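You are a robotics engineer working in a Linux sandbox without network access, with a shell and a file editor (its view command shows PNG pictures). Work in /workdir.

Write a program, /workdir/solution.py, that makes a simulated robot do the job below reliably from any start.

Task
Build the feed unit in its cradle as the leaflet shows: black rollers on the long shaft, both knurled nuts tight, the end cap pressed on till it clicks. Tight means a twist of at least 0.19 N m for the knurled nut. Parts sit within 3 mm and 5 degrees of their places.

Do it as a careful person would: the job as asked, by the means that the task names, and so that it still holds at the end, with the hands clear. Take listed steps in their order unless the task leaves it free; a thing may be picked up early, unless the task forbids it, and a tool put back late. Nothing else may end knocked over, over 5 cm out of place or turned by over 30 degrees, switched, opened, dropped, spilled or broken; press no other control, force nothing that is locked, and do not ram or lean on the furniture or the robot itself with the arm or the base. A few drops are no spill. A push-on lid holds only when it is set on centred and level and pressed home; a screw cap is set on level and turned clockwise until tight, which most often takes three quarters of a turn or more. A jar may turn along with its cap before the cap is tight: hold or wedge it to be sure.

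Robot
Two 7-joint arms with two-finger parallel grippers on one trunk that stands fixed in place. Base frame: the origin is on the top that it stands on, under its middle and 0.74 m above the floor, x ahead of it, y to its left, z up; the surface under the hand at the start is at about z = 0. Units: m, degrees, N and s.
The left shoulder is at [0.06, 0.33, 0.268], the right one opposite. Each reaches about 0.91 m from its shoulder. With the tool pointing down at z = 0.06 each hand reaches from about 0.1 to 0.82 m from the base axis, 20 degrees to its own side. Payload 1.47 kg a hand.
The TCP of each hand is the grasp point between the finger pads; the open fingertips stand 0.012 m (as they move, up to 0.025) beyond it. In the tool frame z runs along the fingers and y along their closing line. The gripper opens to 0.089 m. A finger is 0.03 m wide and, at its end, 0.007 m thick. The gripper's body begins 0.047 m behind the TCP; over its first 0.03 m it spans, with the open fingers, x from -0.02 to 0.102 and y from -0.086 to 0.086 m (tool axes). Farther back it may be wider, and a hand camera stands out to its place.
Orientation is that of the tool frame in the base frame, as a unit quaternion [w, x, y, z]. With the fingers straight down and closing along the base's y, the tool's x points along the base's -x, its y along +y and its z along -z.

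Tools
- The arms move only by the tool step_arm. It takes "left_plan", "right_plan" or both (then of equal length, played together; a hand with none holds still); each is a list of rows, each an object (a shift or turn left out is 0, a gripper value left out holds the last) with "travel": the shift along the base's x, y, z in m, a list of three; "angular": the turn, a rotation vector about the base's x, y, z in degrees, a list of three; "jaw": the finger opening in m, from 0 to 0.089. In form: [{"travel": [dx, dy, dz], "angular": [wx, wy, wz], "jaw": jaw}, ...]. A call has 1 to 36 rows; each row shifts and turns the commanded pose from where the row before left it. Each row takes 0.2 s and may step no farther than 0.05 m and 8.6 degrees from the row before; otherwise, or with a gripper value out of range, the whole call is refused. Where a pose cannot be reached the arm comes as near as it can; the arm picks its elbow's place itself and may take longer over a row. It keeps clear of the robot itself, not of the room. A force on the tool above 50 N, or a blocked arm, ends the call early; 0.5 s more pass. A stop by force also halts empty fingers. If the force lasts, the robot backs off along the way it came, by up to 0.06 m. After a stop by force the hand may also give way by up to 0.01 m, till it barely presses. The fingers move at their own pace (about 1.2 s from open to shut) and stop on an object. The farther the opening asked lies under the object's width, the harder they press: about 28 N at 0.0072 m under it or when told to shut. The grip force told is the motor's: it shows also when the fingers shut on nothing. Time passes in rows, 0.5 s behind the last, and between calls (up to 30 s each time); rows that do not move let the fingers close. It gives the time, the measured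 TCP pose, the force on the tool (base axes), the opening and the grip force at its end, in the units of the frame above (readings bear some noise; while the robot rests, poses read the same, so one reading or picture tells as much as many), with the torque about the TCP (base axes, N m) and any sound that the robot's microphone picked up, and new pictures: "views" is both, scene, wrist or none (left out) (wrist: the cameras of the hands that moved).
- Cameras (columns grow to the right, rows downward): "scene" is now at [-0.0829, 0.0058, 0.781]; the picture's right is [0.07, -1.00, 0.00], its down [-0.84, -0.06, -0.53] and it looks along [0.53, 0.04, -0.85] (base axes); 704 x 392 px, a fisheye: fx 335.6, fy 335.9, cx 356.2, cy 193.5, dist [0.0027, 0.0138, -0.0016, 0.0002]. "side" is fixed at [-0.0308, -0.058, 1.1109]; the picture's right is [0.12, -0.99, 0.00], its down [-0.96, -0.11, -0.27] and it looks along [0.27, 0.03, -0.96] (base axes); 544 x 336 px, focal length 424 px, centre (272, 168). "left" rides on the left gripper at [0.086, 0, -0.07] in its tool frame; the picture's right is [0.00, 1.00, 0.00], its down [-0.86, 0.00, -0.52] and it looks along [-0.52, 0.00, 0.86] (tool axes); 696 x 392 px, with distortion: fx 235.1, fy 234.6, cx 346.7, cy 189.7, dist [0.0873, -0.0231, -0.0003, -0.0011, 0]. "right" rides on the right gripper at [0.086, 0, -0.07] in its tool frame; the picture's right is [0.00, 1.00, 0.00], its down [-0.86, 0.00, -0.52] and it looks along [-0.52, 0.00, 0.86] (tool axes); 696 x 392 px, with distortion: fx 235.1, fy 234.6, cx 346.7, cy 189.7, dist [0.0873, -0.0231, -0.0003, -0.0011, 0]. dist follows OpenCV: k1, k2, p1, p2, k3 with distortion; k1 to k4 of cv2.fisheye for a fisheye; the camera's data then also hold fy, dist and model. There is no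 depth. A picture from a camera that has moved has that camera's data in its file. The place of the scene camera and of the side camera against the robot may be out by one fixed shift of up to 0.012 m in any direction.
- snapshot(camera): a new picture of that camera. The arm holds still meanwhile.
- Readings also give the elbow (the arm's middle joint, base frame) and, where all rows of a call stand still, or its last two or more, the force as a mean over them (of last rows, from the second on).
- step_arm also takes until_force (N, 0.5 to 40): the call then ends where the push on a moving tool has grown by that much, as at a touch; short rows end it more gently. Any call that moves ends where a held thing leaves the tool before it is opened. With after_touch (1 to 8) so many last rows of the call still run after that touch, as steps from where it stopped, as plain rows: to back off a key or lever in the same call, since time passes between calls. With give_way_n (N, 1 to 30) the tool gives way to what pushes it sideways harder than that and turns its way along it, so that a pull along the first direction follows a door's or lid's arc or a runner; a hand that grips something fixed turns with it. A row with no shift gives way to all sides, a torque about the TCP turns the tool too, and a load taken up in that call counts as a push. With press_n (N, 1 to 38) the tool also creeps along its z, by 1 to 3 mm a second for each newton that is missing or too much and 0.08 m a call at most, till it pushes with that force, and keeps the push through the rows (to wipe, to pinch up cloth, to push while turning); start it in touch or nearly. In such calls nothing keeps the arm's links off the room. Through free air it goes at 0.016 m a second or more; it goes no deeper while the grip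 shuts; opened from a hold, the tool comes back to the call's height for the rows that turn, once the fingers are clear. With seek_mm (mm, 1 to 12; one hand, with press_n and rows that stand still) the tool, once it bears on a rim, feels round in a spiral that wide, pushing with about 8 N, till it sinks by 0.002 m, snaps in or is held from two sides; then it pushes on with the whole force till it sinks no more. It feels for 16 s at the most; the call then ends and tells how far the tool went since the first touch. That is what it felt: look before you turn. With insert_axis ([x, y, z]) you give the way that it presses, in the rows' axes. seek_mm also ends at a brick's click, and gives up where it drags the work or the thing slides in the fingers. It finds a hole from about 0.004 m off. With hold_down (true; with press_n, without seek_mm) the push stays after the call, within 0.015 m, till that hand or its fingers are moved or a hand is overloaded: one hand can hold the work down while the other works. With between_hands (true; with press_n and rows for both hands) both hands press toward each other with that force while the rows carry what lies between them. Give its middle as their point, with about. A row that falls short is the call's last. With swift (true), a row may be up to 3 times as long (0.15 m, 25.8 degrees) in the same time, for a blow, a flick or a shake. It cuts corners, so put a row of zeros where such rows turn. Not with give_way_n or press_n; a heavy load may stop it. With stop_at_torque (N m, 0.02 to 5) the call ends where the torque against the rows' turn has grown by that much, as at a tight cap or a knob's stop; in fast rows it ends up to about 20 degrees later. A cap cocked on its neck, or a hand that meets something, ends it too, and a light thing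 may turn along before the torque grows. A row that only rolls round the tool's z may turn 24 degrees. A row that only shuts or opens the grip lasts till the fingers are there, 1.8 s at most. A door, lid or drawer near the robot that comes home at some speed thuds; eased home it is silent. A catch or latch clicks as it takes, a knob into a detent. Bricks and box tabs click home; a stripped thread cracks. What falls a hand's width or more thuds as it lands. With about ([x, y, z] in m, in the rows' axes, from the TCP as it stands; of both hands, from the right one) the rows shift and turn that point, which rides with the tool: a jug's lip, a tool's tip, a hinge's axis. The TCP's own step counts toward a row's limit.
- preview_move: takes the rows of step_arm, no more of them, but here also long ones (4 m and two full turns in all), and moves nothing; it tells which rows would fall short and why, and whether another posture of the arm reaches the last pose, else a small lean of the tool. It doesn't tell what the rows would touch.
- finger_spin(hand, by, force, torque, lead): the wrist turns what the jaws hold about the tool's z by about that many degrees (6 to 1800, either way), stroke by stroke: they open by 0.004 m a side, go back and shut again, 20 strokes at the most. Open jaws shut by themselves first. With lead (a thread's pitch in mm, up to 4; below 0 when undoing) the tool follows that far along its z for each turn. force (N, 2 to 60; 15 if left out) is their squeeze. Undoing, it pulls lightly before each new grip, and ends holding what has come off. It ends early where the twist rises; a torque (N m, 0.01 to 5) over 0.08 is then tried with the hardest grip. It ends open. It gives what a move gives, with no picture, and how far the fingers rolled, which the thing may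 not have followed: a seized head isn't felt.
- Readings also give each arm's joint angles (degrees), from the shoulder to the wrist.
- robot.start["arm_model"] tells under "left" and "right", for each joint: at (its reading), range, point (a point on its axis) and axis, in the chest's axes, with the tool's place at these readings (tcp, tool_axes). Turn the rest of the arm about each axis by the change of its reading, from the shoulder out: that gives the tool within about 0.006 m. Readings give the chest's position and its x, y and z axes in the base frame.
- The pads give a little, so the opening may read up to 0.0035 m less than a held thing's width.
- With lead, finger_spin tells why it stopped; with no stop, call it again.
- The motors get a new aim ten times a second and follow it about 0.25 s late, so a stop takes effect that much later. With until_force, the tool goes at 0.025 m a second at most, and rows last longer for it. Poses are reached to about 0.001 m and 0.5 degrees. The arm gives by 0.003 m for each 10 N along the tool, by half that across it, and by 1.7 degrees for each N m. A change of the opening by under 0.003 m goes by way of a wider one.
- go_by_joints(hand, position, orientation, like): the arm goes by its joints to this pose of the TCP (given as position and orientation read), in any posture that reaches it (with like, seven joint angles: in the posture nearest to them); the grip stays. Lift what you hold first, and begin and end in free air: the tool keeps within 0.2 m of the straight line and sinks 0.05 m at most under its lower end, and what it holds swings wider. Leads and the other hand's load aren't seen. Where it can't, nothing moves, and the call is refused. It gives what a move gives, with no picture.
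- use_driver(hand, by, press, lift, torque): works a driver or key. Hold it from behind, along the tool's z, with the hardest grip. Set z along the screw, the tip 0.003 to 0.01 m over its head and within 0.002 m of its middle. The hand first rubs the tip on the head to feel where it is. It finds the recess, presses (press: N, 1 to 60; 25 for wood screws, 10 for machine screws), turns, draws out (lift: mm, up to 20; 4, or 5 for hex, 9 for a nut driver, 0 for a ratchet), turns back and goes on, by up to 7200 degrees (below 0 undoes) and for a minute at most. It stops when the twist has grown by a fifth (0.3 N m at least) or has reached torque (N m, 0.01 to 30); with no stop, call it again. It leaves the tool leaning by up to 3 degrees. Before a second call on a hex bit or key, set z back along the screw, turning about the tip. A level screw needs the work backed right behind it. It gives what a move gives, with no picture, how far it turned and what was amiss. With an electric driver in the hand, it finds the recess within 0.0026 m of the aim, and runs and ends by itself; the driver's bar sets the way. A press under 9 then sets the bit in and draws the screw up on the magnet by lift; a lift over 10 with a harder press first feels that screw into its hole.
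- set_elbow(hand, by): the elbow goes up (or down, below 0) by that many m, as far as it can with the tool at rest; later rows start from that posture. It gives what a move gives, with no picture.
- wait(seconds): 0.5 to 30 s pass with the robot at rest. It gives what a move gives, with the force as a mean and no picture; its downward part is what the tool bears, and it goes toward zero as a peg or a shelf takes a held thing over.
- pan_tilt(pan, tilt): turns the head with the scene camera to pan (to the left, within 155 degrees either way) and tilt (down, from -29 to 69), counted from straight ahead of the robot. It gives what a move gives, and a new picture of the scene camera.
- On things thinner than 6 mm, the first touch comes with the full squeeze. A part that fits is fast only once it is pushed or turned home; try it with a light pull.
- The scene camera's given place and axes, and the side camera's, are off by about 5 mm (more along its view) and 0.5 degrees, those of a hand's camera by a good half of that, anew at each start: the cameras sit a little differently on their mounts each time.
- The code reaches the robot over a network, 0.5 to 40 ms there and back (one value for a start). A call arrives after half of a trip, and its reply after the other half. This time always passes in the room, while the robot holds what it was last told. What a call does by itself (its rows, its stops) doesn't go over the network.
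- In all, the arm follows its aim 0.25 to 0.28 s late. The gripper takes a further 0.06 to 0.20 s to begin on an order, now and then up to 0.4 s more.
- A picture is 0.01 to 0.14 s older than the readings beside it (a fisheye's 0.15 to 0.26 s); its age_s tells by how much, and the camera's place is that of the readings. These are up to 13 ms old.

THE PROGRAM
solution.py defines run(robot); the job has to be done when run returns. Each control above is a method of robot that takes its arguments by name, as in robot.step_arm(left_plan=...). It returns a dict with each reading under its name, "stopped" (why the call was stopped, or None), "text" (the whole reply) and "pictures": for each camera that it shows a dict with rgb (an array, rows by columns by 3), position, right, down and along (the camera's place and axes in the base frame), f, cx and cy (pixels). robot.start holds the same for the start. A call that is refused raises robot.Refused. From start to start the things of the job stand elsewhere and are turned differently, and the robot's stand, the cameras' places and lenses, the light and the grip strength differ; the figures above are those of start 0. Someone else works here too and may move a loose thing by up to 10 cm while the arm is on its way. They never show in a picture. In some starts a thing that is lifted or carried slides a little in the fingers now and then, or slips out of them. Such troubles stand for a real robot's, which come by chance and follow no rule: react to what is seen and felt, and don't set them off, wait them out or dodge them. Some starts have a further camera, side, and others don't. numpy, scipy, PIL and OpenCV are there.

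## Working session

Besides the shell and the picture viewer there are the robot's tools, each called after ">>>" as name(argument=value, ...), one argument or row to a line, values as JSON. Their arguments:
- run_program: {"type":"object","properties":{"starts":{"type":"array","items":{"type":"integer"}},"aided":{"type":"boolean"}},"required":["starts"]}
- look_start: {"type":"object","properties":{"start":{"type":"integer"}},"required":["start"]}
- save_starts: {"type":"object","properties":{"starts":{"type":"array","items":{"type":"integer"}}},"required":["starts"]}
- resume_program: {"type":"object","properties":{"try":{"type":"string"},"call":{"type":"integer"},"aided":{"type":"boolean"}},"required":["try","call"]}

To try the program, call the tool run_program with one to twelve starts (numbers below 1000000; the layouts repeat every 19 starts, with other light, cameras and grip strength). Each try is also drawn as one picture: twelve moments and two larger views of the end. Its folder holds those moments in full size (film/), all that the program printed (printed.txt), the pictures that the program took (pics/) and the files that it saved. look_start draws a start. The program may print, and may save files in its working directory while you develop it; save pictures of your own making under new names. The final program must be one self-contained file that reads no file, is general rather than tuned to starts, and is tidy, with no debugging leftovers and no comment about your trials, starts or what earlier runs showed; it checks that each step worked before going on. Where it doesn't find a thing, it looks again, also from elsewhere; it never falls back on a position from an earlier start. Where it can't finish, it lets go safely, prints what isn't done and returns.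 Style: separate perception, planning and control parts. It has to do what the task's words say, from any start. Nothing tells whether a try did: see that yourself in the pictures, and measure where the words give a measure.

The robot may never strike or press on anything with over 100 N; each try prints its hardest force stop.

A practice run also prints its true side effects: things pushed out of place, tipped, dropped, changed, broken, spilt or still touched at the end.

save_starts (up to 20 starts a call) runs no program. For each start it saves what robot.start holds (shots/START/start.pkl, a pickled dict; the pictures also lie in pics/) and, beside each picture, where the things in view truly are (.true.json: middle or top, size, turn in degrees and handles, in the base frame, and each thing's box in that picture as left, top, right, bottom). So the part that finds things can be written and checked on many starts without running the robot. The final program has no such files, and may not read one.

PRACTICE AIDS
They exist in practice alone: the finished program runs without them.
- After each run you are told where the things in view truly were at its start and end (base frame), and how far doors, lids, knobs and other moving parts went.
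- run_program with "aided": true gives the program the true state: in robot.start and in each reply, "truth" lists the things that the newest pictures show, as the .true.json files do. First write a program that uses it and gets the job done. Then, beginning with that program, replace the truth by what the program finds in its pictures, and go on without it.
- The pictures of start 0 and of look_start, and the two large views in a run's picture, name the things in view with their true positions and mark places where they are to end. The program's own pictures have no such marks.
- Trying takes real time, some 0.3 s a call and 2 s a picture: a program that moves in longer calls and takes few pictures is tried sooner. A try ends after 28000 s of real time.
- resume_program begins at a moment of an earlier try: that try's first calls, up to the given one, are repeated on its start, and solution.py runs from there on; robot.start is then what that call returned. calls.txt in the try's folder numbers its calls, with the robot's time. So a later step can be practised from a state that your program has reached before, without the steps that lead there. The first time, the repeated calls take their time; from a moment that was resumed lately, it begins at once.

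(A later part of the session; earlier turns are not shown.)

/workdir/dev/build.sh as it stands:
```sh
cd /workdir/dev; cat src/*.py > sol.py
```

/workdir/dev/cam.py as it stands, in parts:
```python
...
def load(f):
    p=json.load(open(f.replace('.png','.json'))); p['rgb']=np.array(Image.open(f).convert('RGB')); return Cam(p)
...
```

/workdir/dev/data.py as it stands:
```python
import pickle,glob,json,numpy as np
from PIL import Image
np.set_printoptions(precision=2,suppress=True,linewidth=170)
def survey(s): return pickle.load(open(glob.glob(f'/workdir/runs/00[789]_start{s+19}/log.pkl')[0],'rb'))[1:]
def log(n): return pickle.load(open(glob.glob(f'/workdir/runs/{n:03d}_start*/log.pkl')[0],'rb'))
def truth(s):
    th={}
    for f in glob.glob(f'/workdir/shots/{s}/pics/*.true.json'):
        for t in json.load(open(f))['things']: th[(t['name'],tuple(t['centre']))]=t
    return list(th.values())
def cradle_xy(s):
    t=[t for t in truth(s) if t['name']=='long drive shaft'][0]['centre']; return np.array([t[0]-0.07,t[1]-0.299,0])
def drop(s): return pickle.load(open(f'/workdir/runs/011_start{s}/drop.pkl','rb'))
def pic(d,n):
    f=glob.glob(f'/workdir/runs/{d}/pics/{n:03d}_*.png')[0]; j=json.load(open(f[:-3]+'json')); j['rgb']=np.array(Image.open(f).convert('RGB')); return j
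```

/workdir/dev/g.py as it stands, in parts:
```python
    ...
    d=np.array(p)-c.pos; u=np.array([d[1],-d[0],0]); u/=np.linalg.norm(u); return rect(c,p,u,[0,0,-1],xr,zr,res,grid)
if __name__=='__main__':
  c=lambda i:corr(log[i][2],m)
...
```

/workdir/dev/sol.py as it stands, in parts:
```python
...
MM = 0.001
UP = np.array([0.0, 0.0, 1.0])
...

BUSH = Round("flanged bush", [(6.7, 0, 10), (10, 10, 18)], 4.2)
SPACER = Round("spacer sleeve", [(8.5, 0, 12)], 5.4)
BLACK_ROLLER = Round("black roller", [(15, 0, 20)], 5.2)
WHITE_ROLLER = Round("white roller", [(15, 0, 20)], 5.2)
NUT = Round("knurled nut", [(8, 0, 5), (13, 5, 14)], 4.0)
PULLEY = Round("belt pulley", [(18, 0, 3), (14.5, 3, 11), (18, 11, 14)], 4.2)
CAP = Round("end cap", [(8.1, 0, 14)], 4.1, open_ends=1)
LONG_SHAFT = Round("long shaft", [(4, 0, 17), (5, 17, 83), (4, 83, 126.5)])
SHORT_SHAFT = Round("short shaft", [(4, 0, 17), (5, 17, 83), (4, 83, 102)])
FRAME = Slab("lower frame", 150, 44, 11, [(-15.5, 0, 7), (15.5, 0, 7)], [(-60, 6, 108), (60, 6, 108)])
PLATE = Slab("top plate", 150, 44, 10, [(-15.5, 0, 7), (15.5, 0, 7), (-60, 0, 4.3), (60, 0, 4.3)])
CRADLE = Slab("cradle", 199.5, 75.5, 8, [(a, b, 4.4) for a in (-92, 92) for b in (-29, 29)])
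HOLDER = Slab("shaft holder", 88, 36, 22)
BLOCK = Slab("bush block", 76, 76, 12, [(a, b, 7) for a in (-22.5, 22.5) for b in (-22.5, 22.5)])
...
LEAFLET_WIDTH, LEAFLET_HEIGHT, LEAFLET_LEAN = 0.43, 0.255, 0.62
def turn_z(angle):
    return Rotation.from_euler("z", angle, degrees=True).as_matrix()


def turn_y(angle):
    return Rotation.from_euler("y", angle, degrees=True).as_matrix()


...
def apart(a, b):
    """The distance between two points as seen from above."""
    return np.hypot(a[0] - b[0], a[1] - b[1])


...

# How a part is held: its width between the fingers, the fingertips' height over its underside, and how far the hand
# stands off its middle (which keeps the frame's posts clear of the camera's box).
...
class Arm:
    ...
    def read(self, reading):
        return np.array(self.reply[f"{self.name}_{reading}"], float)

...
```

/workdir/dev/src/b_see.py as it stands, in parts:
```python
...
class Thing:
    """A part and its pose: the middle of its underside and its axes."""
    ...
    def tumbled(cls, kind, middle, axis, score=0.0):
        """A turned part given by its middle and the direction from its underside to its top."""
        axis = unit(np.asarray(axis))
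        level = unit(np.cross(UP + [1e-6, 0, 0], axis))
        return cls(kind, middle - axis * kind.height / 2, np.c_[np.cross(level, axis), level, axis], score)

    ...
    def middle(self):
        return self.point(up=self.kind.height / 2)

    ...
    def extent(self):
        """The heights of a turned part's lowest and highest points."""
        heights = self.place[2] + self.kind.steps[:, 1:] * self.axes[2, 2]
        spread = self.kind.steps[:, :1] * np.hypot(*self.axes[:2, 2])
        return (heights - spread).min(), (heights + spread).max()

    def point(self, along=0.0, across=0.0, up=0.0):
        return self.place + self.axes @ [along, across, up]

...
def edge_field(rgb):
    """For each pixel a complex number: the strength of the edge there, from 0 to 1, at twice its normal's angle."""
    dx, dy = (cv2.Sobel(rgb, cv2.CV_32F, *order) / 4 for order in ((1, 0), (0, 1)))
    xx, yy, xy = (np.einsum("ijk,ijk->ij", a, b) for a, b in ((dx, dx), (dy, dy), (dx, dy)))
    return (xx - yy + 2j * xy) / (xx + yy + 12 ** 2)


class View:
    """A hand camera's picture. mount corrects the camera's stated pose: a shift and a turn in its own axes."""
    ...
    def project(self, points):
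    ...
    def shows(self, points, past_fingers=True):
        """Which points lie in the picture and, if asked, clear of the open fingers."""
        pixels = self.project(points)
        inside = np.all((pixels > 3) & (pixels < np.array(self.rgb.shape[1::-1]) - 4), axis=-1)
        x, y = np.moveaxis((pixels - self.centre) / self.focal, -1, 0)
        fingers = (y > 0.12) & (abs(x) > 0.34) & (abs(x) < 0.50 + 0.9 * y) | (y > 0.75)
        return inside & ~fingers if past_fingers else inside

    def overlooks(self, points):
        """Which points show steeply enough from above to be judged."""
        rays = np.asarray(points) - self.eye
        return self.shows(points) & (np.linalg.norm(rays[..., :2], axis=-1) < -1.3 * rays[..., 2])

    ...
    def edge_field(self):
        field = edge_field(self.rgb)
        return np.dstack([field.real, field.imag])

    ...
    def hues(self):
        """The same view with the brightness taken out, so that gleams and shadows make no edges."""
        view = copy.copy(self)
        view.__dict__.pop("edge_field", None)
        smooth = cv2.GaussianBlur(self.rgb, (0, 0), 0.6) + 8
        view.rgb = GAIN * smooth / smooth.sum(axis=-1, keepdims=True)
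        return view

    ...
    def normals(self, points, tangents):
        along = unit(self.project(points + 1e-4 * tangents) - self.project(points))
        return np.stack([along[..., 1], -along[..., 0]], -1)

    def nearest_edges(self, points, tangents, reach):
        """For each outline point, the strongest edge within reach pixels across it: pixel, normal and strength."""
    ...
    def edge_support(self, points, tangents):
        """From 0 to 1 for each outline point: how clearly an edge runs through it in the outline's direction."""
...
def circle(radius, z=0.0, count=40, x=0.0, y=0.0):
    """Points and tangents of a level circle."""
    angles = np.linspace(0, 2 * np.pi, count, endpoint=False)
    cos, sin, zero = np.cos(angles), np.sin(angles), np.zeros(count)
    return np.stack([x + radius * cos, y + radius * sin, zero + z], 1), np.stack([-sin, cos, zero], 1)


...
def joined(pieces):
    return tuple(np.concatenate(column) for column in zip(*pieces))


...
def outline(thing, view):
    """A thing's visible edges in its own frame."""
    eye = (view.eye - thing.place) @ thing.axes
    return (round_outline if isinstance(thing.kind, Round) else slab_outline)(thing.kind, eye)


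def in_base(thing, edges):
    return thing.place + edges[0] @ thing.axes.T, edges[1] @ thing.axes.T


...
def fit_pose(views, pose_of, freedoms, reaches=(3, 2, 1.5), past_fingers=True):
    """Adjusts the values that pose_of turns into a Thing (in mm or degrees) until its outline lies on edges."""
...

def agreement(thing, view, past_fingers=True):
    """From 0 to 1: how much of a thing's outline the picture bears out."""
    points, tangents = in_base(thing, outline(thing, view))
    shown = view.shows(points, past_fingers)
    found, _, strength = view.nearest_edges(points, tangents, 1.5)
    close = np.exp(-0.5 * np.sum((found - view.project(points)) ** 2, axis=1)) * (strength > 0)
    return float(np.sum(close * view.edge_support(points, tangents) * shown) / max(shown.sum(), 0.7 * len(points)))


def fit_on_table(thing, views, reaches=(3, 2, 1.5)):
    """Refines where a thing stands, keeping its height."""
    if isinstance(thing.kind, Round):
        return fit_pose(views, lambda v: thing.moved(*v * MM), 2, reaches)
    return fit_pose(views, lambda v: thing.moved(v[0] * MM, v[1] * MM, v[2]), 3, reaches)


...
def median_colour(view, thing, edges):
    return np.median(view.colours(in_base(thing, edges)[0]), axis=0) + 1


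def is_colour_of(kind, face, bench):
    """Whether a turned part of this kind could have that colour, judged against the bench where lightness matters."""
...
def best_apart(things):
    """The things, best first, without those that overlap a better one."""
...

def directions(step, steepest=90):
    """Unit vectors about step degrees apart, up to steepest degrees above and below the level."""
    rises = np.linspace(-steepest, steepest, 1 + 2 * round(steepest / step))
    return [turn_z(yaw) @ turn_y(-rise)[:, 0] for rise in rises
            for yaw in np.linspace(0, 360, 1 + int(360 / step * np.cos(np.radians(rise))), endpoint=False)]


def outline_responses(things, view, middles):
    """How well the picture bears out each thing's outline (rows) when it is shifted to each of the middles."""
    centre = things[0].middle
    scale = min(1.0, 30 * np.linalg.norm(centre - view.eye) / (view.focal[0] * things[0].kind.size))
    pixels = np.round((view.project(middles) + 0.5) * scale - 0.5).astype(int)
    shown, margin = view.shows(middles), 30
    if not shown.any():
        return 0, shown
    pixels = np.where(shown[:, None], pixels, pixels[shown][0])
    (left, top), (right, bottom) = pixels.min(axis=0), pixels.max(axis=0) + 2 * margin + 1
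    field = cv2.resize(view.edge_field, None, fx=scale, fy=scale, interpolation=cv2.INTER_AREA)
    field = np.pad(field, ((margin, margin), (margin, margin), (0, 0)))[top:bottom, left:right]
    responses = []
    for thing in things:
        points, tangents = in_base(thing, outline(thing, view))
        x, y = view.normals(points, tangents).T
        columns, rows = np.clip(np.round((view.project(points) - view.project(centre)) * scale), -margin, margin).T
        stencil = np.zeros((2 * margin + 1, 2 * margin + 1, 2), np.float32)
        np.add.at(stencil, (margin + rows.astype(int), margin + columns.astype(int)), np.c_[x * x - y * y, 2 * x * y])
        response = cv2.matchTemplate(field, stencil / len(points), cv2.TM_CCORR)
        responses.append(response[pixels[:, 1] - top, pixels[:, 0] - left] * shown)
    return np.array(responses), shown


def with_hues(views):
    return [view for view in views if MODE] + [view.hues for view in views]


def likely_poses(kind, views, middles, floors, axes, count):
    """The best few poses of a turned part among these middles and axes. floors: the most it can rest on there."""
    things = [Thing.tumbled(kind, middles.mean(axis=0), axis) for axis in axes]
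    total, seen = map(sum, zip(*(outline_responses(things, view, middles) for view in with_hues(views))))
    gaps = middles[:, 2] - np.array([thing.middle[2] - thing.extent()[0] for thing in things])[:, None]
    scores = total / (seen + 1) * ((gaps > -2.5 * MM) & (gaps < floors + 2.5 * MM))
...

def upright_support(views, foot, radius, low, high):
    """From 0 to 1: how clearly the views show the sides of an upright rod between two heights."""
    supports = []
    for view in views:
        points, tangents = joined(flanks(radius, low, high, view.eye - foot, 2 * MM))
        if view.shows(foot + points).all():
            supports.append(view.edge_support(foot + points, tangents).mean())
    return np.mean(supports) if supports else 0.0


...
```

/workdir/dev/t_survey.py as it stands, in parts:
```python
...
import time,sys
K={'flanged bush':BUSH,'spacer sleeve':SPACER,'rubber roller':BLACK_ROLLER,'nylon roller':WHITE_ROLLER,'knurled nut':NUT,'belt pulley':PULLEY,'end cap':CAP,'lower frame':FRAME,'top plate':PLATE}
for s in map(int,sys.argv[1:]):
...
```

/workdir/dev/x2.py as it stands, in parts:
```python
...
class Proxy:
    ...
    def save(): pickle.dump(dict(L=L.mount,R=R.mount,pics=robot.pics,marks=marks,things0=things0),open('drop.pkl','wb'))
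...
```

```bash
cd /workdir/dev; python3 - <<'E'
s=open('src/b_see.py').read()
a=s.index("def directions("); b=s.index("def upright_support")
s=s[:a]+'''def directions(step, steepest=90):
    """Unit vectors about step degrees apart, up to steepest degrees above and below the level."""
    rises = np.linspace(-steepest, steepest, 1 + 2 * round(steepest / step))
    return [turn_z(yaw) @ turn_y(-rise)[:, 0] for rise in rises
            for yaw in np.linspace(0, 360, 1 + int(359 / step * np.cos(np.radians(rise))), endpoint=False)]


def lattice(low, high, cell):
    return np.stack(np.meshgrid(*(np.arange(a, b + cell / 2, cell) for a, b in zip(low, high))), -1).reshape(-1, len(low))


def outline_responses(things, view, middles, cell):
    """How well the picture bears out each thing's outline (rows) when it is shifted to each of the middles."""
    centre, shown = things[0].middle, view.shows(middles)
    if not shown.any():
        return np.zeros((len(things), len(middles))), shown
    pixel = (centre - view.eye) @ view.axes[:, 2] / view.focal[0]
    scale = min(1.0, 1.4 * pixel / cell)
    margin = 2 + int(0.8 * things[0].kind.size * scale / pixel)
    pixels = np.round((view.project(np.where(shown[:, None], middles, middles[shown][0])) + 0.5) * scale - 0.5).astype(int)
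    (left, top), (right, bottom) = pixels.min(axis=0), pixels.max(axis=0) + 2 * margin + 1
    field = cv2.resize(view.edge_field, None, fx=scale, fy=scale, interpolation=cv2.INTER_AREA)
    field = np.pad(field, ((margin, margin + 1), (margin, margin + 1), (0, 0)))[top:bottom, left:right]
    responses = []
    for thing in things:
        points, tangents = in_base(thing, outline(thing, view))
        x, y = view.normals(points, tangents).T
        columns, rows = np.clip(np.round((view.project(points) - view.project(centre)) * scale), -margin, margin).T
        stencil = np.zeros((2 * margin + 1, 2 * margin + 1, 2), np.float32)
        np.add.at(stencil, (margin + rows.astype(int), margin + columns.astype(int)), np.c_[x * x - y * y, 2 * x * y])
        response = cv2.matchTemplate(field, stencil / len(points), cv2.TM_CCORR)
        responses.append(response[pixels[:, 1] - top, pixels[:, 0] - left] * shown)
    return np.array(responses), shown


def likely_poses(kind, views, middles, cell, axes, floors):
    """A turned part's best pose for each axis, best first. floors: how high it could rest at each of the middles."""
    things = [Thing.tumbled(kind, middles.mean(axis=0), axis) for axis in axes]
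    total, seen = map(sum, zip(*(outline_responses(things, view, middles, cell) for view in views)))
    gaps = middles[:, 2] - np.array([thing.middle[2] - thing.extent()[0] for thing in things])[:, None]
    slack = 1.5 * MM + cell / 2
    scores = total / (seen + 1) * ((gaps > -slack) & (gaps < floors(middles) + slack))
    return [Thing.tumbled(kind, middles[scores[best].argmax()], axes[best], scores[best].max())
            for best in np.argsort(-scores.max(axis=1))[:8]]


def fit_tumbled(thing, views):
    """Refines the whole pose of a turned part, and marks it down for the views that show another colour."""
    def pose_of(values):
        return Thing.tumbled(thing.kind, thing.middle + values[:3] * MM, thing.axes @ [*values[3:] * MM, thing.kind.size / 2])

    views = [view for view in views if view.shows(thing.middle)]
    if len(views) < 2:
        return pose_of(np.zeros(5))
    fitted = fit_pose(views + [view.hues for view in views], pose_of, 5)
    radius, low, high = max(thing.kind.steps, key=lambda step: step[0])
    surface = joined([circle(0.8 * radius, z, 16) for z in np.linspace(low, high, 4)])
    around = Thing(None, fitted.middle), circle(thing.kind.size + 20 * MM)
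    shade = 1.0 if thing.kind in (BLACK_ROLLER, WHITE_ROLLER) else 0.6
    fitted.score *= 0.5 + 0.5 * np.sqrt(np.mean([
        is_colour_of(thing.kind, median_colour(view, fitted, surface), shade * median_colour(view, *around))
        for view in views]))
    return fitted


def examine(guess, views, floors):
    """How a turned part lies near a guess at it, from close views that stand round it."""
    kind, slender = guess.kind, guess.kind.height > 8 * guess.kind.radius
    span, step = [0.4 * kind.size + 4 * MM] * 2 + [0.015], 6 if slender else 15
    rough = likely_poses(kind, views, lattice(guess.middle - span, guess.middle + span, kind.size / 20), kind.size / 20,
                         directions(step, 24 if slender else 90), floors)
    if slender:
        cell, best = 1.5 * MM, rough[0]
        axes = [best.axes @ [*np.radians(nudge), 1] for nudge in lattice([-9, -6], [9, 6], 1.5)]
        middles = lattice([-6 * cell, -4 * cell, -9 * cell], [6 * cell, 4 * cell, 9 * cell], cell) @ best.axes.T
        rough = [thing for way in (1, -1)
                 for thing in likely_poses(kind, views, best.middle + middles, cell, way * np.array(axes), floors)[:3]]
    return max((fit_tumbled(thing, views) for thing in rough), key=lambda thing: thing.score)


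def find_tumbled(kind, views, middle, half, floors):
    """Guesses at where a turned part lies, any way up, within half of middle; the likeliest first."""
    tile, cell = 0.08, max(2 * MM, kind.size / 35)
    axes = directions(4, 0)[:45] if kind.height > 8 * kind.radius else directions(20, 0) + [UP, -UP]
    found = []
    for x, y in lattice(np.subtract(middle[:2], half) + tile / 2, np.add(middle[:2], half), tile):
        low, high = np.array([x - tile / 2, y - tile / 2, 4 * MM]), np.array([x + tile / 2, y + tile / 2, 4 * MM])
        high[2] += floors(lattice(low, high, 0.01)).max() + max(kind.radius, 10 * MM)
        over = sorted((view for view in views if view.overlooks(np.array([x, y, 0]))),
                      key=lambda view: np.linalg.norm(view.eye - [x, y, 0]))[:4]
        if len(over) > 1:
            found.append(fit_tumbled(likely_poses(kind, over, lattice(low, high, cell), cell, axes, floors)[0], over))
    return best_apart(found)


'''+s[b:]
s=s.replace("field = edge_field(self.rgb)\n","field = (edge_field(self.rgb) + edge_field(self.hues.rgb)) / 2\n").replace("GAIN","300").replace('        view.__dict__.pop("edge_field", None)\n','')
open('src/b_see.py','w').write(s)
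s=open('src/c_plan.py').read()
s=s.replace('''# How a part is held:''','''def resting_heights(things, kind):
    """A function that tells, for middles of a fallen part, how high above the bench it could have come to rest.

    The height is below zero where that room is taken by one of the things.
    """
    props = np.array([column for thing in things if thing.kind for column in columns(thing)])
    reach = kind.size / 2

    def floors(middles):
        spots, which = np.unique(np.round(middles[:, :2] / 0.005) * 0.005, axis=0, return_inverse=True)
        near = props[np.linalg.norm(props[:, :2] - spots.mean(axis=0), axis=1) < 0.1 + reach]
        under = np.hypot(spots[:, :1] - near[:, 0], spots[:, 1:] - near[:, 1]) < near[:, 3] + reach
        heights = np.max(under * near[:, 2], axis=1, initial=0)[which.ravel()]
        for thing in things:
            x, y, z = np.abs((middles - (thing.middle if thing.kind else thing.point(0.1))) @ thing.axes).T
            if thing.kind is None:
                heights[(x < 0.1) & (y < LEAFLET_WIDTH / 2)] = -1
            elif isinstance(thing.kind, Slab):
                heights[(x < thing.kind.length / 2) & (y < thing.kind.width / 2) & (z < thing.kind.height / 2)] = -1
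            else:
                heights[(np.hypot(x, y) < thing.kind.radius + 3 * MM) & (z < thing.kind.height / 2 + 2 * MM)] = -1
        return heights

    return floors


# How a part is held:''')
open('src/c_plan.py','w').write(s)
E
sh build.sh
cat > t_fall.py <<'E'
from sol import *
from data import *
import time,sys,os
K={'flanged bush':BUSH,'spacer sleeve':SPACER,'rubber roller':BLACK_ROLLER,'nylon roller':WHITE_ROLLER,'knurled nut':NUT,'belt pulley':PULLEY,'end cap':CAP,'long drive shaft':LONG_SHAFT,'short idler shaft':SHORT_SHAFT}
N={k.name:k for k in [*K.values(),FRAME,PLATE,CRADLE,HOLDER,BLOCK]}; N[None]=None
rng=np.random.default_rng(0)
if __name__=='__main__':
  for s in map(int,sys.argv[2:]):
    D=drop(s); views=lambda m:[View(p[2],D[p[1][0].upper()]) for p in D['pics'] if m[1]<p[0]<=m[2]]
    if sys.argv[1]=='close':
      for m in D['marks']:
        if m[0]!="close" or m[3]["tilt"]%180==0: continue
        k=K[m[3]['name']]; c=np.array(m[3]['centre']); t0=time.time()
        b=examine(Thing.tumbled(k,c+rng.normal(0,0.003,3),UP),views(m),lambda m:0.03)
        print(s,k.name[:7],m[3]['tilt'],'%.0f'%b.lean,np.round((b.middle-c)*1000),'%.2f'%b.score,'gap %.1f t %.1f'%(b.extent()[0]*1000,time.time()-t0),flush=True)
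    else:
      import re
      T=[Thing(N[n],p,a) for n,p,a in D['things0']]; cr=[t for t in T if t.kind is CRADLE][0]
      for l in open(f'/workdir/runs/011_start{s}/printed.txt'):
        if l.startswith('##'):
            xy=np.array(re.search(r'\[([^\]]*)\]',l).group(1).split(),float)/1000; T=[t for t in T if apart(t.place,xy)>0.002]
      T.append(Thing(FRAME,cr.point(up=0.008),cr.axes))
      V=views([m for m in D['marks'] if m[0]=='survey'][0]); tiles=[]
      for m in D['marks']:
        if m[0]!='drop': continue
        k=N[m[1]]; t0=time.time(); F=find_tumbled(k,V,cr.place,(0.3,0.36),resting_heights(T,k))
        tr=[x[3] for x in D['marks'] if x[0]=='close' and K[x[3]['name']] is k]
        print(s,k.name[:7],len(tr),' '.join('%.2f'%f.score+'*'*any(apart(f.middle,t['centre'])<0.3*k.size for t in tr) for f in F[:5]),np.round(F[0].middle*1000),'%.0f t %.0f'%(F[0].lean,time.time()-t0),flush=True)
        if not tr:
          for f in F[:2]:
            v=min((v for v in V if v.shows(f.middle)),key=lambda v:apart(v.eye,f.middle)); im=cv2.resize(cv2.getRectSubPix(v.rgb.astype(np.uint8),(44,44),tuple(map(float,v.project(f.middle)))),(110,110),interpolation=cv2.INTER_CUBIC); cv2.putText(im,f"{s} {k.name[-3:]} {f.lean:.0f} {f.score:.2f}",(2,12),0,0.38,(255,255,0)); tiles.append(im)
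      pickle.dump(tiles,open(f'/tmp/tiles{s}.pkl','wb'))
E
export OMP_NUM_THREADS=1; for m in close far; do python3 t_fall.py $m 0 4 8 10 > /tmp/a &  python3 t_fall.py $m 11 14 12 7 > /tmp/b; wait; cat /tmp/a /tmp/b; done
```

```text
4 long sh 94 94 [ 1. -1.  1.] 0.34 gap 0.4 t 4.8
4 flanged 72 73 [ 0. -0.  1.] 0.29 gap 0.5 t 1.1
8 long sh 90 90 [0. 0. 1.] 0.39 gap 0.6 t 4.6
10 short s 95 84 [0. 1. 2.] 0.28 gap 1.1 t 4.2
10 flanged 90 89 [ 0. -0.  1.] 0.31 gap 0.6 t 1.1
11 short s 90 91 [ 0. -0.  1.] 0.31 gap 0.6 t 4.3
14 spacer  131 49 [0. 0. 0.] 0.44 gap 15.1 t 1.1
14 flanged 90 88 [-0.  0.  1.] 0.40 gap 0.6 t 1.2
14 short s 90 90 [ 1. -0.  1.] 0.34 gap 0.9 t 4.2
12 long sh 104 104 [-0.  0.  1.] 0.30 gap 0.1 t 4.6
7 flanged 72 70 [1. 1. 1.] 0.37 gap 0.7 t 1.1
7 spacer  90 107 [-2.  1.  2.] 0.25 gap 9.4 t 1.0
7 short s 90 91 [ 0. -0.  1.] 0.32 gap 0.3 t 4.1/workdir/dev/sol.py:490: RuntimeWarning: Mean of empty slice.
  things = [Thing.tumbled(kind, middles.mean(axis=0), axis) for axis in axes]
numpy/_core/_methods.py:136: RuntimeWarning: invalid value encountered in divide
  ret = um.true_divide(
/workdir/dev/sol.py:754: RuntimeWarning: Mean of empty slice.
  near = props[np.linalg.norm(props[:, :2] - spots.mean(axis=0), axis=1) < 0.1 + reach]
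Traceback (most recent call last):
  File "/workdir/dev/t_fall.py", line 26, in <module>
    k=N[m[1]]; t0=time.time(); F=find_tumbled(k,V,cr.place,(0.3,0.36),resting_heights(T,k))
                                 ~~~~~~~~~~~~^^^^^^^^^^^^^^^^^^^^^^^^^^^^^^^^^^^^^^^^^^^^^^
  File "/workdir/dev/sol.py", line 544, in find_tumbled
    found.append(fit_tumbled(likely_poses(kind, over, lattice(low, high, cell), cell, axes, floors)[0], over))
                             ~~~~~~~~~~~~^^^^^^^^^^^^^^^^^^^^^^^^^^^^^^^^^^^^^^^^^^^^^^^^^^^^^^^^^^
  File "/workdir/dev/sol.py", line 496, in likely_poses
    for best in np.argsort(-scores.max(axis=1))[:8]]
                            ~~~~~~~~~~^^^^^^^^
ValueError: zero-size array to reduction operation maximum which has no identity
/workdir/dev/sol.py:490: RuntimeWarning: Mean of empty slice.
  things = [Thing.tumbled(kind, middles.mean(axis=0), axis) for axis in axes]
numpy/_core/_methods.py:136: RuntimeWarning: invalid value encountered in divide
  ret = um.true_divide(
/workdir/dev/sol.py:754: RuntimeWarning: Mean of empty slice.
  near = props[np.linalg.norm(props[:, :2] - spots.mean(axis=0), axis=1) < 0.1 + reach]
Traceback (most recent call last):
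  File "/workdir/dev/t_fall.py", line 26, in <module>
    k=N[m[1]]; t0=time.time(); F=find_tumbled(k,V,cr.place,(0.3,0.36),resting_heights(T,k))
                                 ~~~~~~~~~~~~^^^^^^^^^^^^^^^^^^^^^^^^^^^^^^^^^^^^^^^^^^^^^^
  File "/workdir/dev/sol.py", line 544, in find_tumbled
    found.append(fit_tumbled(likely_poses(kind, over, lattice(low, high, cell), cell, axes, floors)[0], over))
                             ~~~~~~~~~~~~^^^^^^^^^^^^^^^^^^^^^^^^^^^^^^^^^^^^^^^^^^^^^^^^^^^^^^^^^^
  File "/workdir/dev/sol.py", line 496, in likely_poses
    for best in np.argsort(-scores.max(axis=1))[:8]]
                            ~~~~~~~~~~^^^^^^^^
ValueError: zero-size array to reduction operation maximum which has no identity
```

```bash
cd /workdir/dev; python3 - <<'E'
s=open('src/b_see.py').read()
s=s.replace("floors(lattice(low, high, 0.01)).max() +","floors(lattice(low, high, 0.01)).max(initial=0) +")
s=s.replace('''    return max((fit_tumbled(thing, views) for thing in rough), key=lambda thing: thing.score)
''','''    best = max((fit_tumbled(thing, views) for thing in rough), key=lambda thing: thing.score)
    if not slender:
        return best
    either_way = [Thing.tumbled(kind, best.middle + slide * best.axes[:, 2], way * best.axes[:, 2], best.score)
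                  for way in (1, -1) for slide in np.arange(-3, 3.1, 0.25) * MM]
    return max(either_way, key=lambda thing: sum(support(thing, view) for view in views))
''')
s=s.replace('''def fit_on_table''','''def support(thing, view, shifts=np.zeros(3)):
    """From 0 to 1, for each of the shifts: how clearly edges run along the thing's outline when it is shifted so."""
    points, tangents = in_base(thing, outline(thing, view))
    return view.edge_support(points + shifts[..., None, :], tangents).mean(axis=-1)


def fit_on_table''')
open('src/b_see.py','w').write(s)
E
sh build.sh; export OMP_NUM_THREADS=1; python3 t_fall.py close 10 4; for m in far; do python3 t_fall.py $m 0 4 8 10 > /tmp/a &  python3 t_fall.py $m 11 14 12 7 > /tmp/b; wait; cat /tmp/a /tmp/b; done
cat > t_tiles.py <<'E'
from data import *
T=[t for s in (0,4,8,10,11,14,12,7) for t in pickle.load(open(f'/tmp/tiles{s}.pkl','rb'))]
while len(T)%12: T.append(T[0]*0)
Image.fromarray(np.vstack([np.hstack(T[i:i+12]) for i in range(0,len(T),12)])).save('../pics/m.png')
E
python3 t_tiles.py
```

```text
10 short s 95 95 [-0.  0.  2.] 0.29 gap 0.9 t 4.6
10 flanged 90 89 [ 0. -0.  1.] 0.31 gap 0.7 t 1.2
4 long sh 94 94 [ 1. -1.  1.] 0.33 gap 0.5 t 5.4
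4 flanged 72 73 [ 0. -0.  1.] 0.29 gap 0.5 t 1.3
0 flanged 1 0.56* 0.32 0.19 0.18 0.17 [328. -27.  29.] 2 t 9
0 spacer  1 0.45* 0.27 0.25 0.24 0.24 [313. -51.  26.] 5 t 8
0 black r 1 0.43* 0.21 0.21 0.20 0.19 [226. -37.  10.] 180 t 10
0 knurled 0 0.43 0.29 0.28 0.28 0.26 [409.   2.   4.] 7 t 10
0 end cap 0 0.39 0.17 0.17 0.16 0.16 [130. -24.   9.] 15 t 8
0 long sh 0 0.23 0.22 0.21 0.20 0.19 [536.  66.  12.] 89 t 19
4 flanged 1 0.45 0.20 0.20 0.19 0.19 [121. -23.  10.] 5 t 8
4 spacer  1 0.39* 0.30 0.28 0.25 0.24 [256. -33.   7.] 180 t 7
4 black r 1 0.40* 0.26 0.24 0.22 0.21 [172. -43.  10.] 180 t 9
4 knurled 0 0.37 0.24 0.23 0.22 0.22 [265.  13.   4.] 8 t 9
4 belt pu 0 0.53 0.21 0.18 0.17 0.17 [326. -27.  28.] 180 t 10
4 long sh 1 0.28 0.28 0.27 0.26 0.23 [ 436. -127.    5.] 91 t 18
8 flanged 1 0.37* 0.31 0.27 0.25 0.24 [210. -40.   6.] 180 t 8
8 spacer  1 0.40* 0.34 0.33 0.30 0.29 [ 233. -113.    5.] 180 t 7
8 black r 1 0.38* 0.26 0.25 0.24 0.24 [ 410. -134.   10.] 2 t 8
8 knurled 0 0.36 0.34 0.31 0.30 0.28 [293.  -0.  23.] 84 t 8
8 end cap 0 0.47 0.20 0.19 0.19 0.18 [ 221. -153.    7.] 3 t 7
8 long sh 1 0.33* 0.28 0.28 0.27* 0.27 [372. 111.  11.] 89 t 17
10 flanged 1 0.29* 0.28 0.23 0.21 0.21 [529. 164.  10.] 93 t 8
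10 spacer  1 0.41* 0.35 0.29 0.28 0.25 [316. -29.  26.] 3 t 7
10 black r 1 0.41* 0.25 0.24 0.23 0.21 [232. -90.   9.] 2 t 9
10 knurled 0 0.39 0.33 0.32 0.32 0.30 [111. -72.   4.] 9 t 9
10 belt pu 1 0.43* 0.24 0.22 0.22 0.21 [222. -25.   7.] 180 t 11
10 short s 1 0.32* 0.24* 0.22 0.21 0.21 [254. -24.   8.] 85 t 20
11 flanged 1 0.50 0.33* 0.28 0.25 0.20 [184.  -6.  10.] 2 t 9
11 spacer  1 0.44 0.36 0.32 0.29 0.25 [226.  47.   4.] 6 t 9
11 white r 1 0.50* 0.24 0.17 0.16 0.15 [262. -11.   9.] 1 t 10
11 knurled 0 0.42 0.32 0.29 0.27 0.27 [129.  67.   6.] 7 t 10
11 end cap 0 0.55 0.21 0.18 0.18 0.18 [134. -59.   8.] 6 t 8
11 short s 1 0.25 0.24 0.23 0.22* 0.21 [539.  94.   7.] 93 t 21
14 flanged 2 0.32* 0.26* 0.23 0.23 0.21 [229. -18.   9.] 94 t 8
14 spacer  1 0.29 0.28 0.26 0.22 0.22 [367. 236.  11.] 84 t 7
14 black r 1 0.42 0.42* 0.25 0.25 0.23 [104.  -7.   9.] 4 t 9
14 knurled 0 0.30 0.28 0.28 0.26 0.25 [292.  -0.  20.] 84 t 9
14 end cap 0 0.30 0.17 0.16 0.16 0.15 [ 386. -110.    6.] 0 t 7
14 short s 1 0.30* 0.25 0.22 0.19 0.19 [296. 106.   5.] 90 t 19
12 flanged 1 0.34* 0.33 0.26 0.19 0.18 [171.   5.   7.] 179 t 8
12 spacer  1 0.40 0.37* 0.30 0.26 0.24 [ 73. -89.   7.] 179 t 7
12 black r 1 0.44* 0.23 0.22 0.22 0.22 [275. -65.  31.] 1 t 8
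12 knurled 0 0.41 0.29 0.29 0.28 0.23 [116. -53.   6.] 7 t 8
12 long sh 1 0.27 0.25 0.24* 0.24 0.24* [493.  70.   6.] 89 t 17
7 flanged 2 0.36* 0.29* 0.27 0.26 0.23 [ 437. -232.    6.] 179 t 8
7 spacer  1 0.42 0.33 0.30 0.27 0.26 [ 329. -426.    6.] 5 t 7
7 white r 1 0.49* 0.25 0.20 0.20 0.19 [ 381. -241.   10.] 2 t 8
7 knurled 0 0.47 0.46 0.32 0.31 0.29 [ 385. -153.    3.] 6 t 8
7 belt pu 0 0.50 0.28 0.25 0.24 0.23 [ 401. -113.    6.] 180 t 10
7 short s 1 0.32* 0.23 0.23 0.22 0.21 [ 256. -111.    4.] 90 t 20
```

View /workdir/pics/m.png

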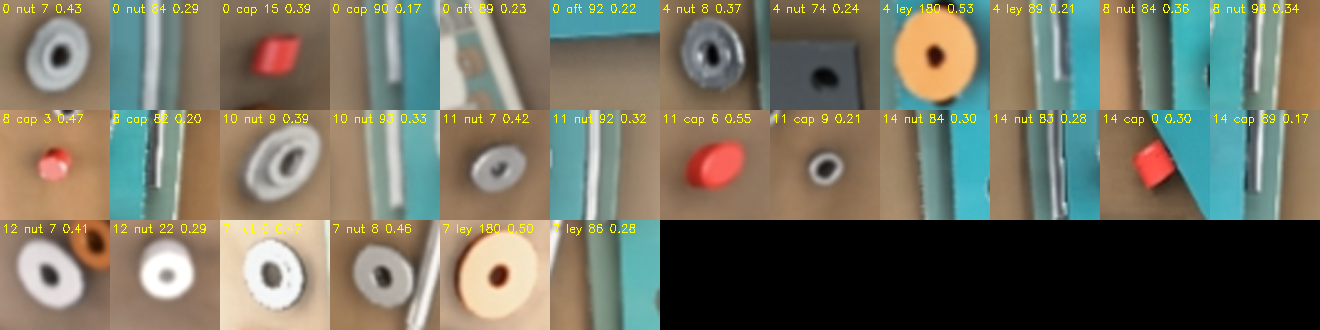

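```bash
cd /workdir/dev; python3 - <<'E'
s=open('src/b_see.py').read()
a=s.index("def agreement"); b=s.index("def support")
s=s[:a]+'''def agreement(thing, view, past_fingers=True):
    """From 0 to 1: how much of a thing's outline the picture bears out. Edges of one direction alone count for little."""
    points, tangents = in_base(thing, outline(thing, view))
    shown = view.shows(points, past_fingers)
    found, normals, strength = view.nearest_edges(points, tangents, 1.5)
    close = np.exp(-0.5 * np.sum((found - view.project(points)) ** 2, axis=1)) * (strength > 0)
    borne = np.linalg.det(normals.T * (close * view.edge_support(points, tangents) * shown) @ normals)
    return float(np.sqrt(abs(borne) / (np.linalg.det(normals.T @ normals) + 1e-6)) / max(shown.mean(), 0.7))


'''+s[b:]
s=s.replace("def fit_tumbled(thing, views):","def fit_tumbled(thing, views, floors):").replace("fit_tumbled(thing, views) for","fit_tumbled(thing, views, floors) for")
s=s.replace("""            found.append(fit_tumbled(likely_poses(kind, over, lattice(low, high, cell), cell, axes, floors)[0], over))
""","""            rough = likely_poses(kind, over, lattice(low, high, cell), cell, axes, floors)
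            found += [fit_tumbled(thing, over, floors) for thing in best_apart(rough)[:4]]
""")
s=s.replace('''    radius, low, high = max(thing.kind.steps, key''','''    if not -2.5 * MM < fitted.extent()[0] < floors(fitted.middle[None])[0] + 3.5 * MM:
        fitted.score *= 0.7 * (floors(fitted.middle[None])[0] >= 0)
    radius, low, high = max(thing.kind.steps, key''')
s=s.replace("fitted.score *= 0.5 + 0.5 * np.sqrt","fitted.score *= 0.3 + 0.7 * np.sqrt")
s=s.replace("for best in np.argsort(-scores.max(axis=1))[:8]]","for best in np.argsort(-scores.max(axis=1))[:20]]").replace("directions(step, 24 if slender else 90), floors)","directions(step, 24 if slender else 90), floors)[:12]")
s=s.replace("directions(20, 0) + [UP, -UP]","directions(20, 0) + directions(45)")
open('src/b_see.py','w').write(s)
E
sed -i "s/,np.round(F\[0\].middle\*1000),'%.0f t %.0f'%(F\[0\].lean,time.time()-t0),flush/,'t%.0f'%(time.time()-t0),end=' | ',flush/; s/      pickle.dump(tiles/      print(); pickle.dump(tiles/; s/print(s,k.name\[:7\],len(tr),' '.join('%.2f'%f.score/print(k.name[:4],len(tr),':',' '.join('%.0f'%(100*f.score)/" t_fall.py
sh build.sh; export OMP_NUM_THREADS=1; for m in close far; do python3 t_fall.py $m 0 4 8 10 > /tmp/a &  python3 t_fall.py $m 11 14 12 7 > /tmp/b; wait; cat /tmp/a /tmp/b; done
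```

```text
flan 1 : 56* 18 15 13 10 t18 | spac 1 : 45* 25 22 17 16 t16 | blac 1 : 43* 18 14 14 12 t17 | knur 0 : 30 28 25 17 17 t18 | end  0 : 38 12 8 7 6 t17 | long 0 : 16 16 15 13 13 t33 | 
flan 1 : 17 17* 11 10 9 t21 | spac 1 : 38* 23 22 20 16 t19 | blac 1 : 39* 19 17 17 15 t20 | knur 0 : 26 25 20 19 14 t20 | belt 0 : 53 16 13 12 11 t20 | long 1 : 19 17 15 15 14* t26 | 
flan 1 : 29* 25* 21 21 19 t17 | spac 1 : 40* 23 20 19 19 t16 | blac 1 : 38* 25 16 16 15 t18 | knur 0 : 34 23 20 19 14 t18 | end  0 : 47 12 12 11 11 t16 | long 1 : 17* 17 16* 14 13 t25 | 
flan 1 : 28 27* 26 19* 16 t18 | spac 1 : 41* 25 16 16 16 t16 | blac 1 : 40* 18 17 17 14 t19 | knur 0 : 27 22 21 16 15 t18 | belt 1 : 43* 21 17 15 15 t21 | shor 1 : 26* 14 14 14 14 t25 | 
flan 1 : 33* 24 17 17 16 t19 | spac 1 : 31 21 19 17 14 t17 | whit 1 : 50* 8 7 7 7 t18 | knur 0 : 42 29 20 15 14 t19 | end  0 : 56 19 14 7 7 t18 | shor 1 : 16 15 13 12* 12* t34 | 
flan 2 : 33* 23* 15 15 14* t22 | spac 1 : 42* 20 18 15 14 t19 | blac 1 : 41 41* 17 15 12 t19 | knur 0 : 24 24 24 20 17 t19 | end  0 : 29 14 8 7 7 t16 | shor 1 : 23* 15 15 14 14* t27 | 
flan 1 : 34* 17 15 10 9 t18 | spac 1 : 37* 20 18 17 15 t15 | blac 1 : 44* 17 16 15 14 t17 | knur 0 : 27 21 16 15 14 t17 | long 1 : 14 14 14 13 13 t25 | 
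flan 2 : 26* 25* 21 18 15* t18 | spac 1 : 20 20 19 18 17 t16 | whit 1 : 48* 23 20 16 14 t17 | knur 0 : 32 21 15 14 14 t18 | belt 0 : 48 20 18 15 15 t20 | shor 1 : 27* 15 14 14 14 t26 | Traceback (most recent call last):
  File "/workdir/dev/t_fall.py", line 14, in <module>
    b=examine(Thing.tumbled(k,c+rng.normal(0,0.003,3),UP),views(m),lambda m:0.03)
  File "/workdir/dev/sol.py", line 539, in examine
    best = max((fit_tumbled(thing, views, floors) for thing in rough), key=lambda thing: thing.score)
  File "/workdir/dev/sol.py", line 539, in <genexpr>
    best = max((fit_tumbled(thing, views, floors) for thing in rough), key=lambda thing: thing.score)
                ~~~~~~~~~~~^^^^^^^^^^^^^^^^^^^^^^
  File "/workdir/dev/sol.py", line 515, in fit_tumbled
    if not -2.5 * MM < fitted.extent()[0] < floors(fitted.middle[None])[0] + 3.5 * MM:
                                            ~~~~~~~~~~~~~~~~~~~~~~~~~~~^^^
TypeError: 'float' object is not subscriptable
Traceback (most recent call last):
  File "/workdir/dev/t_fall.py", line 14, in <module>
    b=examine(Thing.tumbled(k,c+rng.normal(0,0.003,3),UP),views(m),lambda m:0.03)
  File "/workdir/dev/sol.py", line 539, in examine
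    best = max((fit_tumbled(thing, views, floors) for thing in rough), key=lambda thing: thing.score)
  File "/workdir/dev/sol.py", line 539, in <genexpr>
    best = max((fit_tumbled(thing, views, floors) for thing in rough), key=lambda thing: thing.score)
                ~~~~~~~~~~~^^^^^^^^^^^^^^^^^^^^^^
  File "/workdir/dev/sol.py", line 515, in fit_tumbled
    if not -2.5 * MM < fitted.extent()[0] < floors(fitted.middle[None])[0] + 3.5 * MM:
                                            ~~~~~~~~~~~~~~~~~~~~~~~~~~~^^^
TypeError: 'float' object is not subscriptable
```

```bash
cd /workdir/dev; python3 - <<'E'
s=open('t_fall.py').read()
s=s.replace("lambda m:0.03)","lambda m:0.02+0*m[:,0]); w=[examine(Thing.tumbled(k,c+d,UP),views(m),lambda m:0.02+0*m[:,0]).score for d in ([0.045,0,0],[-0.03,0.035,0],[-0.03,-0.035,0]) if k.size<0.05]")
s=s.replace("'gap %.1f t %.1f'%(b.extent()[0]*1000,time.time()-t0)","np.array(w)")
open('t_fall.py','w').write(s)
E
export OMP_NUM_THREADS=1; for m in close; do python3 t_fall.py $m 0 4 8 10 > /tmp/a &  python3 t_fall.py $m 11 14 12 7 > /tmp/b; wait; cat /tmp/a /tmp/b; done
```

```text
4 long sh 94 94 [ 1. -1.  1.] 0.29 []
4 flanged 72 73 [ 0. -0.  1.] 0.30 [0.14 0.08 0.07]
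8 long sh 90 90 [0. 0. 1.] 0.34 []
10 short s 95 96 [-0.  0.  2.] 0.23 []
10 flanged 90 89 [ 0. -0.  1.] 0.30 [0.04 0.07 0.04]
11 short s 90 91 [ 0. -0.  1.] 0.26 []
14 spacer  131 49 [0. 0. 0.] 0.43 [0.06 0.11 0.11]
14 flanged 90 88 [-0.  0.  1.] 0.40 [0.08 0.04 0.03]
14 short s 90 90 [1. 0. 1.] 0.27 []
12 long sh 104 104 [-0.  0.  1.] 0.24 []
7 flanged 72 74 [0. 1. 0.] 0.36 [0.03 0.08 0.04]
7 spacer  90 163 [-1.  1.  0.] 0.21 [0.11 0.04 0.15]
7 short s 90 91 [ 0. -0.  1.] 0.29 []
```

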